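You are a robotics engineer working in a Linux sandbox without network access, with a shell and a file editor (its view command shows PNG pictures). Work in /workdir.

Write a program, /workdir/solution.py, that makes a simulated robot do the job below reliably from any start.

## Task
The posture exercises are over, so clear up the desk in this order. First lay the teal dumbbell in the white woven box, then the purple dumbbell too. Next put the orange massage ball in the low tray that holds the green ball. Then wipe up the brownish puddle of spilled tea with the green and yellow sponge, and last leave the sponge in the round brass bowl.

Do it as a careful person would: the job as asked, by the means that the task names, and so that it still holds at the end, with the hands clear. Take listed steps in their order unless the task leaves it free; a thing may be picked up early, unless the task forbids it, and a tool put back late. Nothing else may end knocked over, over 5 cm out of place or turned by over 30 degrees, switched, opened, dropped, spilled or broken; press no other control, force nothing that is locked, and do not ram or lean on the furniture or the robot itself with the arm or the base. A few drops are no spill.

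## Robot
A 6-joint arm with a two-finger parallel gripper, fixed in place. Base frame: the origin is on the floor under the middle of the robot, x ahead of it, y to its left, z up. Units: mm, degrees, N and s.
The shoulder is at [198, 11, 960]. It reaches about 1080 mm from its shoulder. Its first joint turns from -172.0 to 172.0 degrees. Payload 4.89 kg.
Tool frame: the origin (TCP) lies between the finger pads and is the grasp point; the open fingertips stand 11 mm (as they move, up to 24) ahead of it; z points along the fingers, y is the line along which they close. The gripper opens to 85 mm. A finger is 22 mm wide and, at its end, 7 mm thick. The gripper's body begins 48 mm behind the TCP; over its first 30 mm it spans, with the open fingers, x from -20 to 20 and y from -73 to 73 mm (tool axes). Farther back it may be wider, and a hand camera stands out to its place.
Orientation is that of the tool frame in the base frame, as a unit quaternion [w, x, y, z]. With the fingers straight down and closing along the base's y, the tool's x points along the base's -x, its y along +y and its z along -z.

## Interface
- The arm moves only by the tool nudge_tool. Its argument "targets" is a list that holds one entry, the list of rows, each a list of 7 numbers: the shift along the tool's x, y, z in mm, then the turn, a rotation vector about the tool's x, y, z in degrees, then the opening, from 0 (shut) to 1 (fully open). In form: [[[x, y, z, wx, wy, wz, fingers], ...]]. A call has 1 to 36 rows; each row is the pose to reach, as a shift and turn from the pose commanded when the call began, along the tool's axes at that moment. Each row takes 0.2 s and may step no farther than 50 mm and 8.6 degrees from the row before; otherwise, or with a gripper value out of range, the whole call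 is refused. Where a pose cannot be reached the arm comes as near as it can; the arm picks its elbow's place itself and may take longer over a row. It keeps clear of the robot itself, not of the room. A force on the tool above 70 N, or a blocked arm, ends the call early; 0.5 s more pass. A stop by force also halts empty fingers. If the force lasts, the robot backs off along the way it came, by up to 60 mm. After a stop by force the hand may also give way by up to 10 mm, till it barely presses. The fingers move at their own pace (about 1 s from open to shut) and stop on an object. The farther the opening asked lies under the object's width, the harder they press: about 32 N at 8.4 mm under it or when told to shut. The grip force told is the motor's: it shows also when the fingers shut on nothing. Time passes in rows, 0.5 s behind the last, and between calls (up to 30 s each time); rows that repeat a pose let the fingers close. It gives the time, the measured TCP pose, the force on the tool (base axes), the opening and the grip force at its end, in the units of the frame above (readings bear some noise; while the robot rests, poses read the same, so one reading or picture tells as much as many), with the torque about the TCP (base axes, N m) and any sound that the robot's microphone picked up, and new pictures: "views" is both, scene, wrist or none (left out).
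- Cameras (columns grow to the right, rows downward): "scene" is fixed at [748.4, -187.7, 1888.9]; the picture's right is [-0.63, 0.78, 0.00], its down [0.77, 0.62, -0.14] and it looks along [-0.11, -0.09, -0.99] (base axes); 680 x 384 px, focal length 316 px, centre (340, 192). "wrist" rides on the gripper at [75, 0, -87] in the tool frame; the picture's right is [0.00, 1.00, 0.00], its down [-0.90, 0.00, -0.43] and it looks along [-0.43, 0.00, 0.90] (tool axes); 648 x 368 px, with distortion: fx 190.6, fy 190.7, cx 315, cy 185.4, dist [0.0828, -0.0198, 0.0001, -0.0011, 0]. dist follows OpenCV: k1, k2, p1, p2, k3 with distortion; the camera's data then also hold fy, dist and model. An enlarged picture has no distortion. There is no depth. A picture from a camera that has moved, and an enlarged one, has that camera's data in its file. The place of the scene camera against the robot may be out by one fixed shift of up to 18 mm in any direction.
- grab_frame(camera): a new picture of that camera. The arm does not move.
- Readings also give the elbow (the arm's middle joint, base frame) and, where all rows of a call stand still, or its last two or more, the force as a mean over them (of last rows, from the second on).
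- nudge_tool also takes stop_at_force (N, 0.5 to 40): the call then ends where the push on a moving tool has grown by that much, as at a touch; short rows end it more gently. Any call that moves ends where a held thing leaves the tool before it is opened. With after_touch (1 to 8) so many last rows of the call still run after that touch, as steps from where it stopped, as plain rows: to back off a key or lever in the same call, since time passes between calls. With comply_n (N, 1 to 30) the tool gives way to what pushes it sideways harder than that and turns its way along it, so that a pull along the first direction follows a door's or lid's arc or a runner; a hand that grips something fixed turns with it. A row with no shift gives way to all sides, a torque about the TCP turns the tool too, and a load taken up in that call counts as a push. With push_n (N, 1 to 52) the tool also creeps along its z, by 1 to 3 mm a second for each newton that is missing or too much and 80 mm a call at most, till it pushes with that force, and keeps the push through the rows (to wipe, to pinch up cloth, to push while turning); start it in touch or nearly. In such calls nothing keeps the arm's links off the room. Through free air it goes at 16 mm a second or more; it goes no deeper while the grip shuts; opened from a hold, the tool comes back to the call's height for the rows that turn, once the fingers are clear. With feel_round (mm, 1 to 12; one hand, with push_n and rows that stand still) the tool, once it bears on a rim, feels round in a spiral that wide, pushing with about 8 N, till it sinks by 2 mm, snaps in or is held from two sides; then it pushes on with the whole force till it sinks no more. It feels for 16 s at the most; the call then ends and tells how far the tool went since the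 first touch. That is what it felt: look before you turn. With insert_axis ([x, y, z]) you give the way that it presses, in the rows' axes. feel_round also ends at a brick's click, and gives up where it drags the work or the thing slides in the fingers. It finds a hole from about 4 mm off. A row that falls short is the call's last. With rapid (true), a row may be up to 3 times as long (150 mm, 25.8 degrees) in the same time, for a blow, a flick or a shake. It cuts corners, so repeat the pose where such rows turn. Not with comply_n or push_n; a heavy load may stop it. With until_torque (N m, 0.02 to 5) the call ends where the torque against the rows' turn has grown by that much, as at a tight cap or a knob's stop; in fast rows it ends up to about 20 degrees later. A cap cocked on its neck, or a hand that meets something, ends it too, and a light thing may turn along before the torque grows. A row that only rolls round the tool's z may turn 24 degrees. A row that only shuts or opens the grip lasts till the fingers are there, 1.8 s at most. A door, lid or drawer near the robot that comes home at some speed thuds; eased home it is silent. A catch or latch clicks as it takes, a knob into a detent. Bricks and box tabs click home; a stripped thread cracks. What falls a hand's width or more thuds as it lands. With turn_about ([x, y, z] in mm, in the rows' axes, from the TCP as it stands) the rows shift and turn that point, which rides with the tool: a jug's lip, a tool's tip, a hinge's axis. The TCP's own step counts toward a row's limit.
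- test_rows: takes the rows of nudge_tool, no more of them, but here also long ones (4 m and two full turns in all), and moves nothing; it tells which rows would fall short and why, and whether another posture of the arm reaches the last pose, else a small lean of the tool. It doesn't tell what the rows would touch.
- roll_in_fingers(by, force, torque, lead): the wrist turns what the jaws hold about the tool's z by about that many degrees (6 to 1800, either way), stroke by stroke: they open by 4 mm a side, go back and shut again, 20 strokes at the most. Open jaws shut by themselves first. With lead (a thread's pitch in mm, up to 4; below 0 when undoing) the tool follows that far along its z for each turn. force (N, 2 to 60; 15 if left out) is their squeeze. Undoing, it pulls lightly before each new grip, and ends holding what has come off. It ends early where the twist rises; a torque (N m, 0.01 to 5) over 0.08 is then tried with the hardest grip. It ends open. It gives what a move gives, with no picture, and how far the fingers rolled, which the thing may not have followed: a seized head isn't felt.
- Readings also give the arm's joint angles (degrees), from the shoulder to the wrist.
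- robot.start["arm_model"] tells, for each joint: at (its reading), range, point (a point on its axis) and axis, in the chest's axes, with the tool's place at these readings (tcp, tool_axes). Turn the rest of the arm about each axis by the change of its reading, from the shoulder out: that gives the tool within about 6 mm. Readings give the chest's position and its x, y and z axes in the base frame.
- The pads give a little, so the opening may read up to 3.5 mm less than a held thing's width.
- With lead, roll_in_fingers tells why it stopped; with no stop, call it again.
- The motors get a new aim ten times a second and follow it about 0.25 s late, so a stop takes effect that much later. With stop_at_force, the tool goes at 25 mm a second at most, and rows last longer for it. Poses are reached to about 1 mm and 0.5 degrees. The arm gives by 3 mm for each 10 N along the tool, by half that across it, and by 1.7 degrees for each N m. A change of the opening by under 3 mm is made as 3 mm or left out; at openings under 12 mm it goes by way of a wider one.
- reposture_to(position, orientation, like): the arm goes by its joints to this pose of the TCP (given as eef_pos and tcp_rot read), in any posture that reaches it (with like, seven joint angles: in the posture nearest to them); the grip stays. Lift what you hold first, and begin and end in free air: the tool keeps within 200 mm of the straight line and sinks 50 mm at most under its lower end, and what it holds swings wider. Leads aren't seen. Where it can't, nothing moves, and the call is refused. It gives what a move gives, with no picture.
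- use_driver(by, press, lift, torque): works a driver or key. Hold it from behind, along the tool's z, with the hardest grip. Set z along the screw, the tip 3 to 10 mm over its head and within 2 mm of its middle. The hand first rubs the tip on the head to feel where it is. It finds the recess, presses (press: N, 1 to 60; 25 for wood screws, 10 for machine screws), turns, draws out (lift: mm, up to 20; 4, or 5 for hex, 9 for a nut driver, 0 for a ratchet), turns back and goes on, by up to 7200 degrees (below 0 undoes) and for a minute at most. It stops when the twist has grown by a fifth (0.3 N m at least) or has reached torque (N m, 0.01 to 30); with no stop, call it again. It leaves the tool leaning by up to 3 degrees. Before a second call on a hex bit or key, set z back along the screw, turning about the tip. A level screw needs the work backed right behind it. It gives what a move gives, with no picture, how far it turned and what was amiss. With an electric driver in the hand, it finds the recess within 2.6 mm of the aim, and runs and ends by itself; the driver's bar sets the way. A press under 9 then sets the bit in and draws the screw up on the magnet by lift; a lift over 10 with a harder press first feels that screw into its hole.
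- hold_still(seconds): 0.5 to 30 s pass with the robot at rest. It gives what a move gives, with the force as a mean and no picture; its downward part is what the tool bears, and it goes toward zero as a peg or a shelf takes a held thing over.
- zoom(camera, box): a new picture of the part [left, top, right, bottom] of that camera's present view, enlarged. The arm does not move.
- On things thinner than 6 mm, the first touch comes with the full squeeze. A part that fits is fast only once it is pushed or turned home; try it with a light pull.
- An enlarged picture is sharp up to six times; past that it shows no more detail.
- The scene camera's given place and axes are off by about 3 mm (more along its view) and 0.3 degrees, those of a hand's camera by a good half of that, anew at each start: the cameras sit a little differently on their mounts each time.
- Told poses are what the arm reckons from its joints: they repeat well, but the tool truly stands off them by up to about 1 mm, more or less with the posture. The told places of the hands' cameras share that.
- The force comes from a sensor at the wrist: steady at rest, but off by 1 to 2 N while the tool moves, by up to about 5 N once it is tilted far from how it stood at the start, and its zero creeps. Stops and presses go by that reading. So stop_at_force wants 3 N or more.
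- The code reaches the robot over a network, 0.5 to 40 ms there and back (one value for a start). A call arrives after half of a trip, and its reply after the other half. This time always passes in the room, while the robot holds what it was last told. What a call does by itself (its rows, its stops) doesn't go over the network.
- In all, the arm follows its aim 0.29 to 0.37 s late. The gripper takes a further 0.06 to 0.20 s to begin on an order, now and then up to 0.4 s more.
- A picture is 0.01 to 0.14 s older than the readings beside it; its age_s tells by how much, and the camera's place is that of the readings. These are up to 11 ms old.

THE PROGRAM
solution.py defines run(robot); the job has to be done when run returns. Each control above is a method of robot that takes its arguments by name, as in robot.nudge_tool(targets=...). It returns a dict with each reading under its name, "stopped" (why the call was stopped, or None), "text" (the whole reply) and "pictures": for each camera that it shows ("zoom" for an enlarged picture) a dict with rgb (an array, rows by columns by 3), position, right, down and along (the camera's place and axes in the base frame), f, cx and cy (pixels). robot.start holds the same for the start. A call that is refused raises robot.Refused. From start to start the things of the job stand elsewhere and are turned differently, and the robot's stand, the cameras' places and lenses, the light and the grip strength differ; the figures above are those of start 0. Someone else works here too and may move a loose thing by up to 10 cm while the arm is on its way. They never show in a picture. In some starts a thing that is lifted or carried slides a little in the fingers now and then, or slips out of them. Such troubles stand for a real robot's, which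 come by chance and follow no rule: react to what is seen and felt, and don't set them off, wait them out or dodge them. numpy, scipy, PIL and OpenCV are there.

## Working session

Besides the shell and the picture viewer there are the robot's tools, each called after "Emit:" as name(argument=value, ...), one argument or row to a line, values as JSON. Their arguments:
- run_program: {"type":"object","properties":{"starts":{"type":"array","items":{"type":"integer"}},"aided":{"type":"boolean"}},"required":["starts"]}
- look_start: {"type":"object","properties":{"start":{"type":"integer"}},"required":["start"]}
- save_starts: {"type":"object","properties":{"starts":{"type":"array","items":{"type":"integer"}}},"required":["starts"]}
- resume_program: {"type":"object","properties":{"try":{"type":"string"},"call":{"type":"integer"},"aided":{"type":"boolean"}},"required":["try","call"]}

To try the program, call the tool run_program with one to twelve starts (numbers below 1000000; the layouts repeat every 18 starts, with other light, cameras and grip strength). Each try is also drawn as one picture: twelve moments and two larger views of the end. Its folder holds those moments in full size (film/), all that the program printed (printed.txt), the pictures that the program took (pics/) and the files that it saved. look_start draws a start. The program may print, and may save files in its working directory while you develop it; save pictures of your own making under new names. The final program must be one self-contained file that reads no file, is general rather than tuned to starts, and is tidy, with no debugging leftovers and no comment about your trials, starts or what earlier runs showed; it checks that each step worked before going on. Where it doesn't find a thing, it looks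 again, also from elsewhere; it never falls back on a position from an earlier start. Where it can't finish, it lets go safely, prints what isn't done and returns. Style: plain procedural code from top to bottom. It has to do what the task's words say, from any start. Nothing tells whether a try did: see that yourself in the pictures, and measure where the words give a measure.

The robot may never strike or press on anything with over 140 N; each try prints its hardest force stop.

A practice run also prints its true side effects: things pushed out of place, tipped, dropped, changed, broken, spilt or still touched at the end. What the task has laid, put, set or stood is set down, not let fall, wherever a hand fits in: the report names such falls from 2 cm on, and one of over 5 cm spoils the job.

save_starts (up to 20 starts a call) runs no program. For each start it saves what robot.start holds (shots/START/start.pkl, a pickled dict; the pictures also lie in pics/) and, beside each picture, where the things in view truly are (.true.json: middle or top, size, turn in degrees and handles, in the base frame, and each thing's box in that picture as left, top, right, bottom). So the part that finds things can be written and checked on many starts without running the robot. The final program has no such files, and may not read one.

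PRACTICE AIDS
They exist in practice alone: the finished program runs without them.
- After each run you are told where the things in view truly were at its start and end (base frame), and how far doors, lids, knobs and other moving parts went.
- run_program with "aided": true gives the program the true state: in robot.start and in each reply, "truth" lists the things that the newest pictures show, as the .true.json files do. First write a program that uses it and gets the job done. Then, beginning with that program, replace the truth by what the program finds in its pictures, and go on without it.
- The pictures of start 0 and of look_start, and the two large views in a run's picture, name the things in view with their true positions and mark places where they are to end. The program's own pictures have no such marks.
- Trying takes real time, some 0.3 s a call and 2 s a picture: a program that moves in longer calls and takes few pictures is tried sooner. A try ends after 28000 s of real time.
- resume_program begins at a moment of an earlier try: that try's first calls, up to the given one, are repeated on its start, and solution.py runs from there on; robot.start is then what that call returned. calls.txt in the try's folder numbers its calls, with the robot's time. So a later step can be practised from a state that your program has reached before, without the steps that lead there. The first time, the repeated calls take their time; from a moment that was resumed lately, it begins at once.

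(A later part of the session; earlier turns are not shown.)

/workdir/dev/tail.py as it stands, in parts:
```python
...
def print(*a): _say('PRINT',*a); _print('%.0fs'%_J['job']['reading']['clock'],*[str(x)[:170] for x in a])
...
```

View /workdir/dev/t.png

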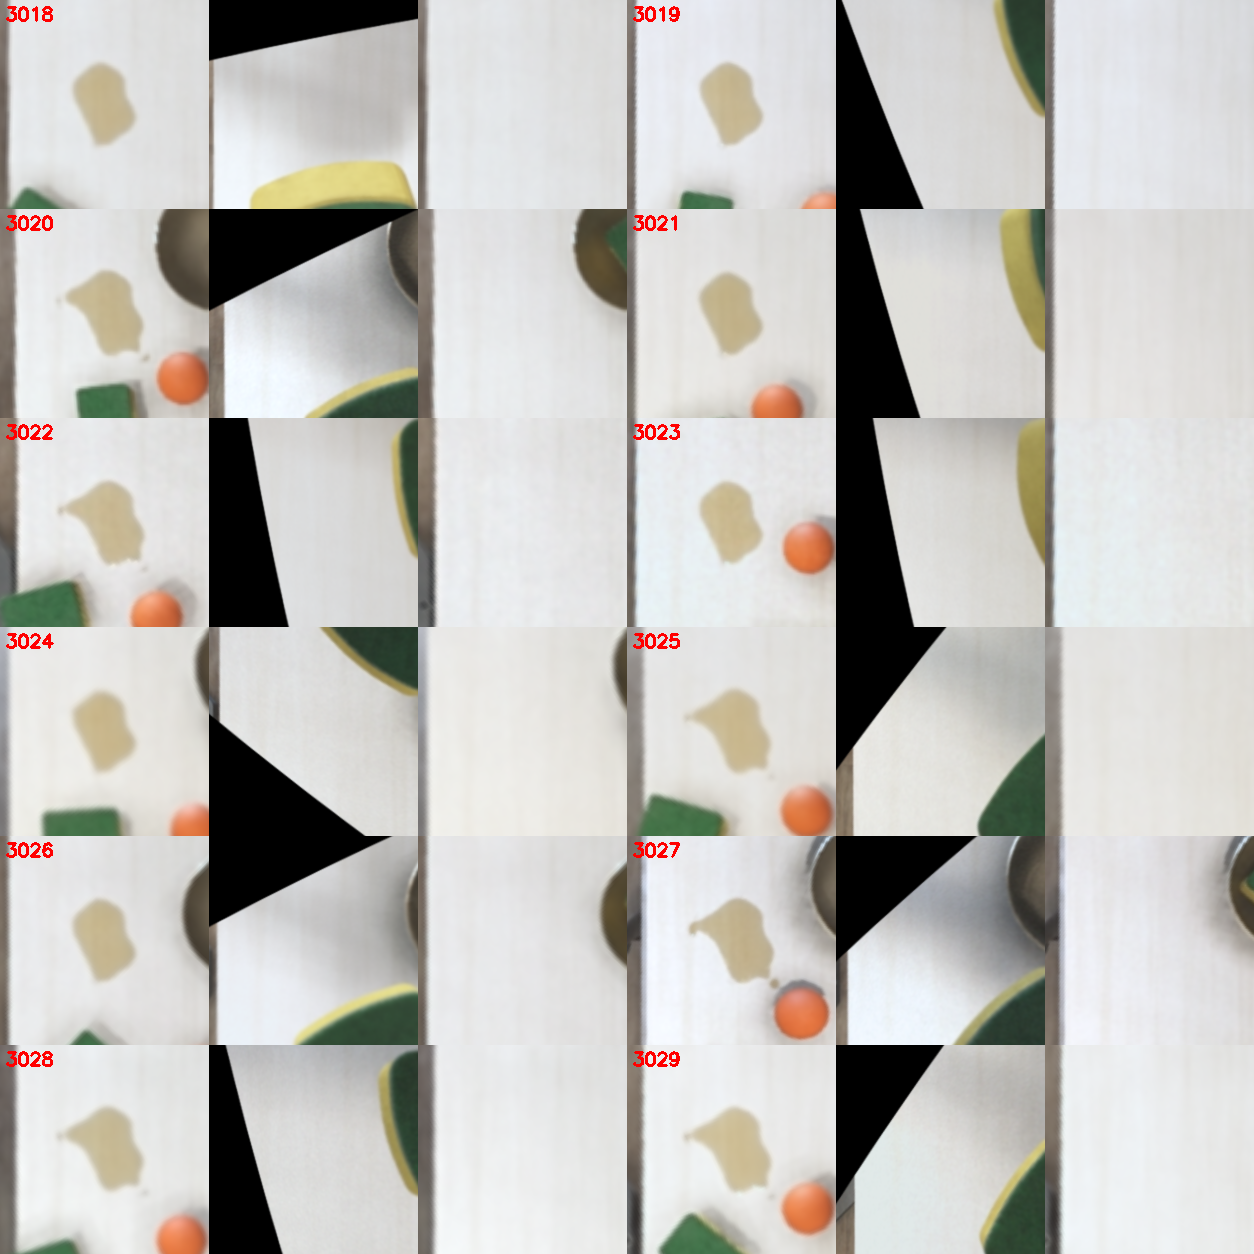

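View /workdir/runs/038_start3020/film.png

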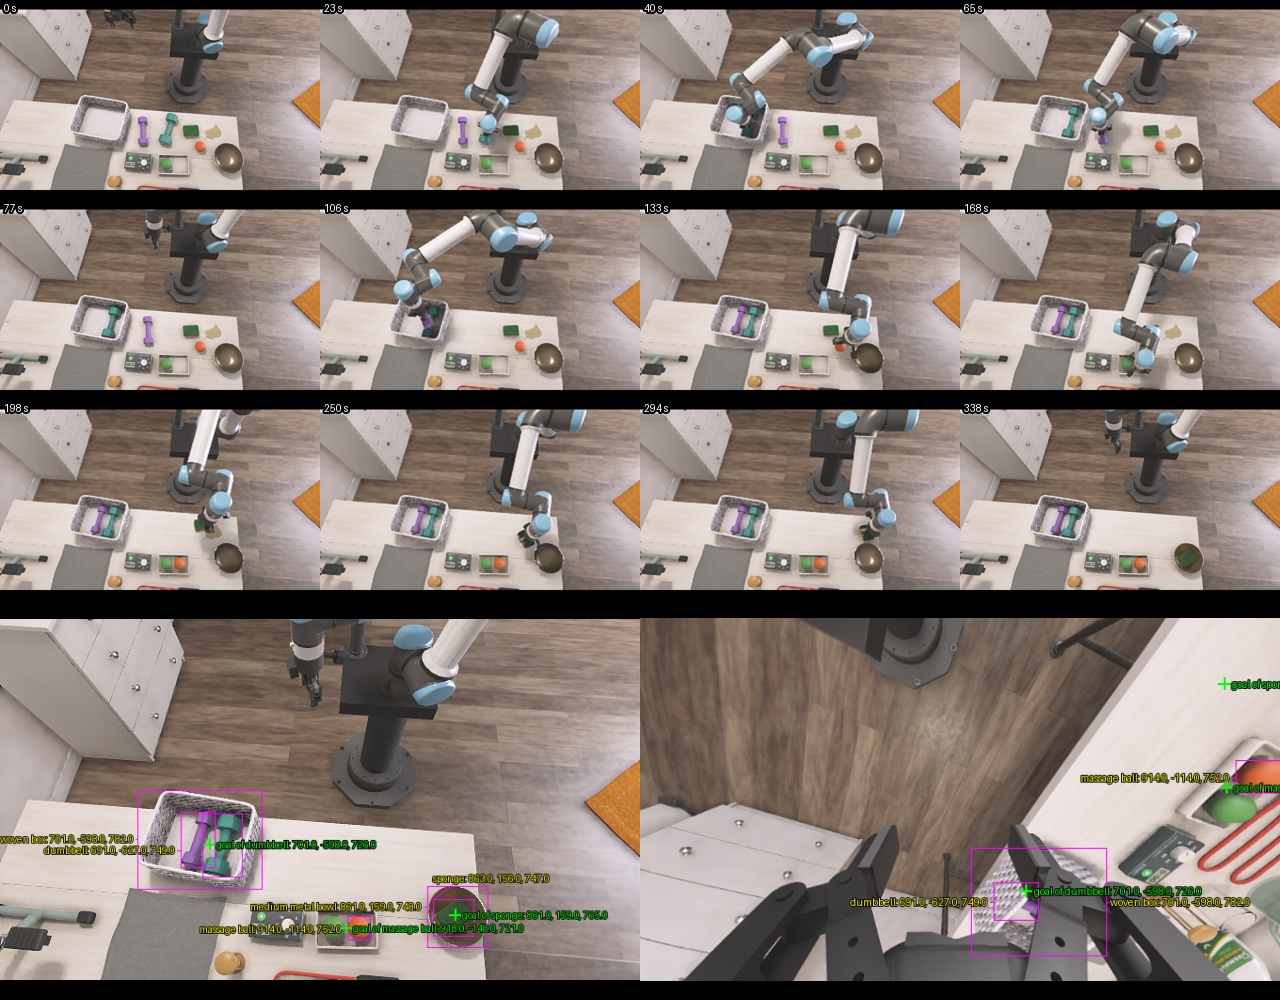

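```bash
cd /workdir && python3 - <<'E'
import glob,numpy as np
from PIL import Image
rows=[]
for d in ('runs/037_start3007','runs/037_start3017'):
    sc=sorted(glob.glob(d+'/pics/*_scene.png')); print(sc)
    rows.append(np.hstack([np.array(Image.open(p).convert('RGB')) for p in (sc[2],sc[-1])]))
Image.fromarray(np.vstack(rows)).save('dev/t2.png')
E
```

```text
['runs/037_start3007/pics/000_scene.png', 'runs/037_start3007/pics/002_scene.png', 'runs/037_start3007/pics/023_scene.png', 'runs/037_start3007/pics/193_scene.png']
['runs/037_start3017/pics/000_scene.png', 'runs/037_start3017/pics/002_scene.png', 'runs/037_start3017/pics/023_scene.png', 'runs/037_start3017/pics/185_scene.png']
```

View /workdir/dev/t2.png

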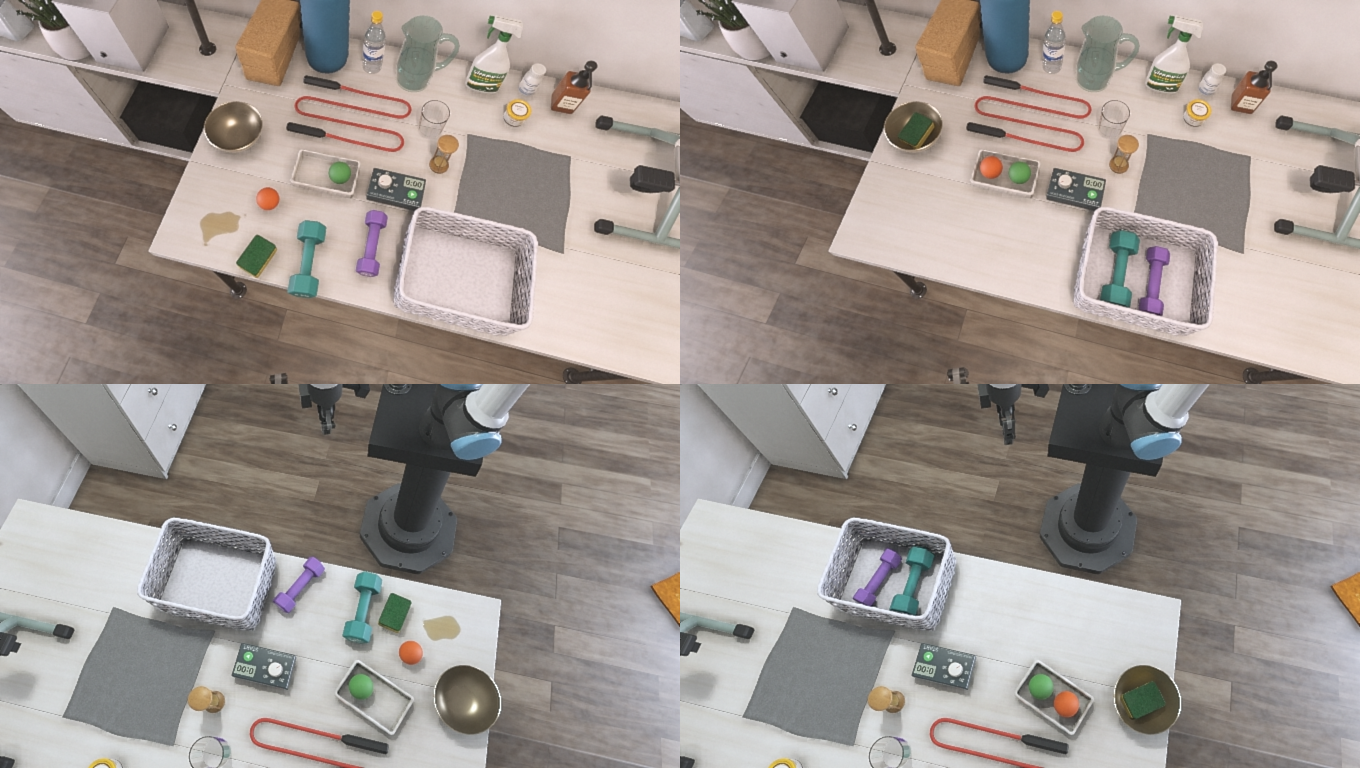

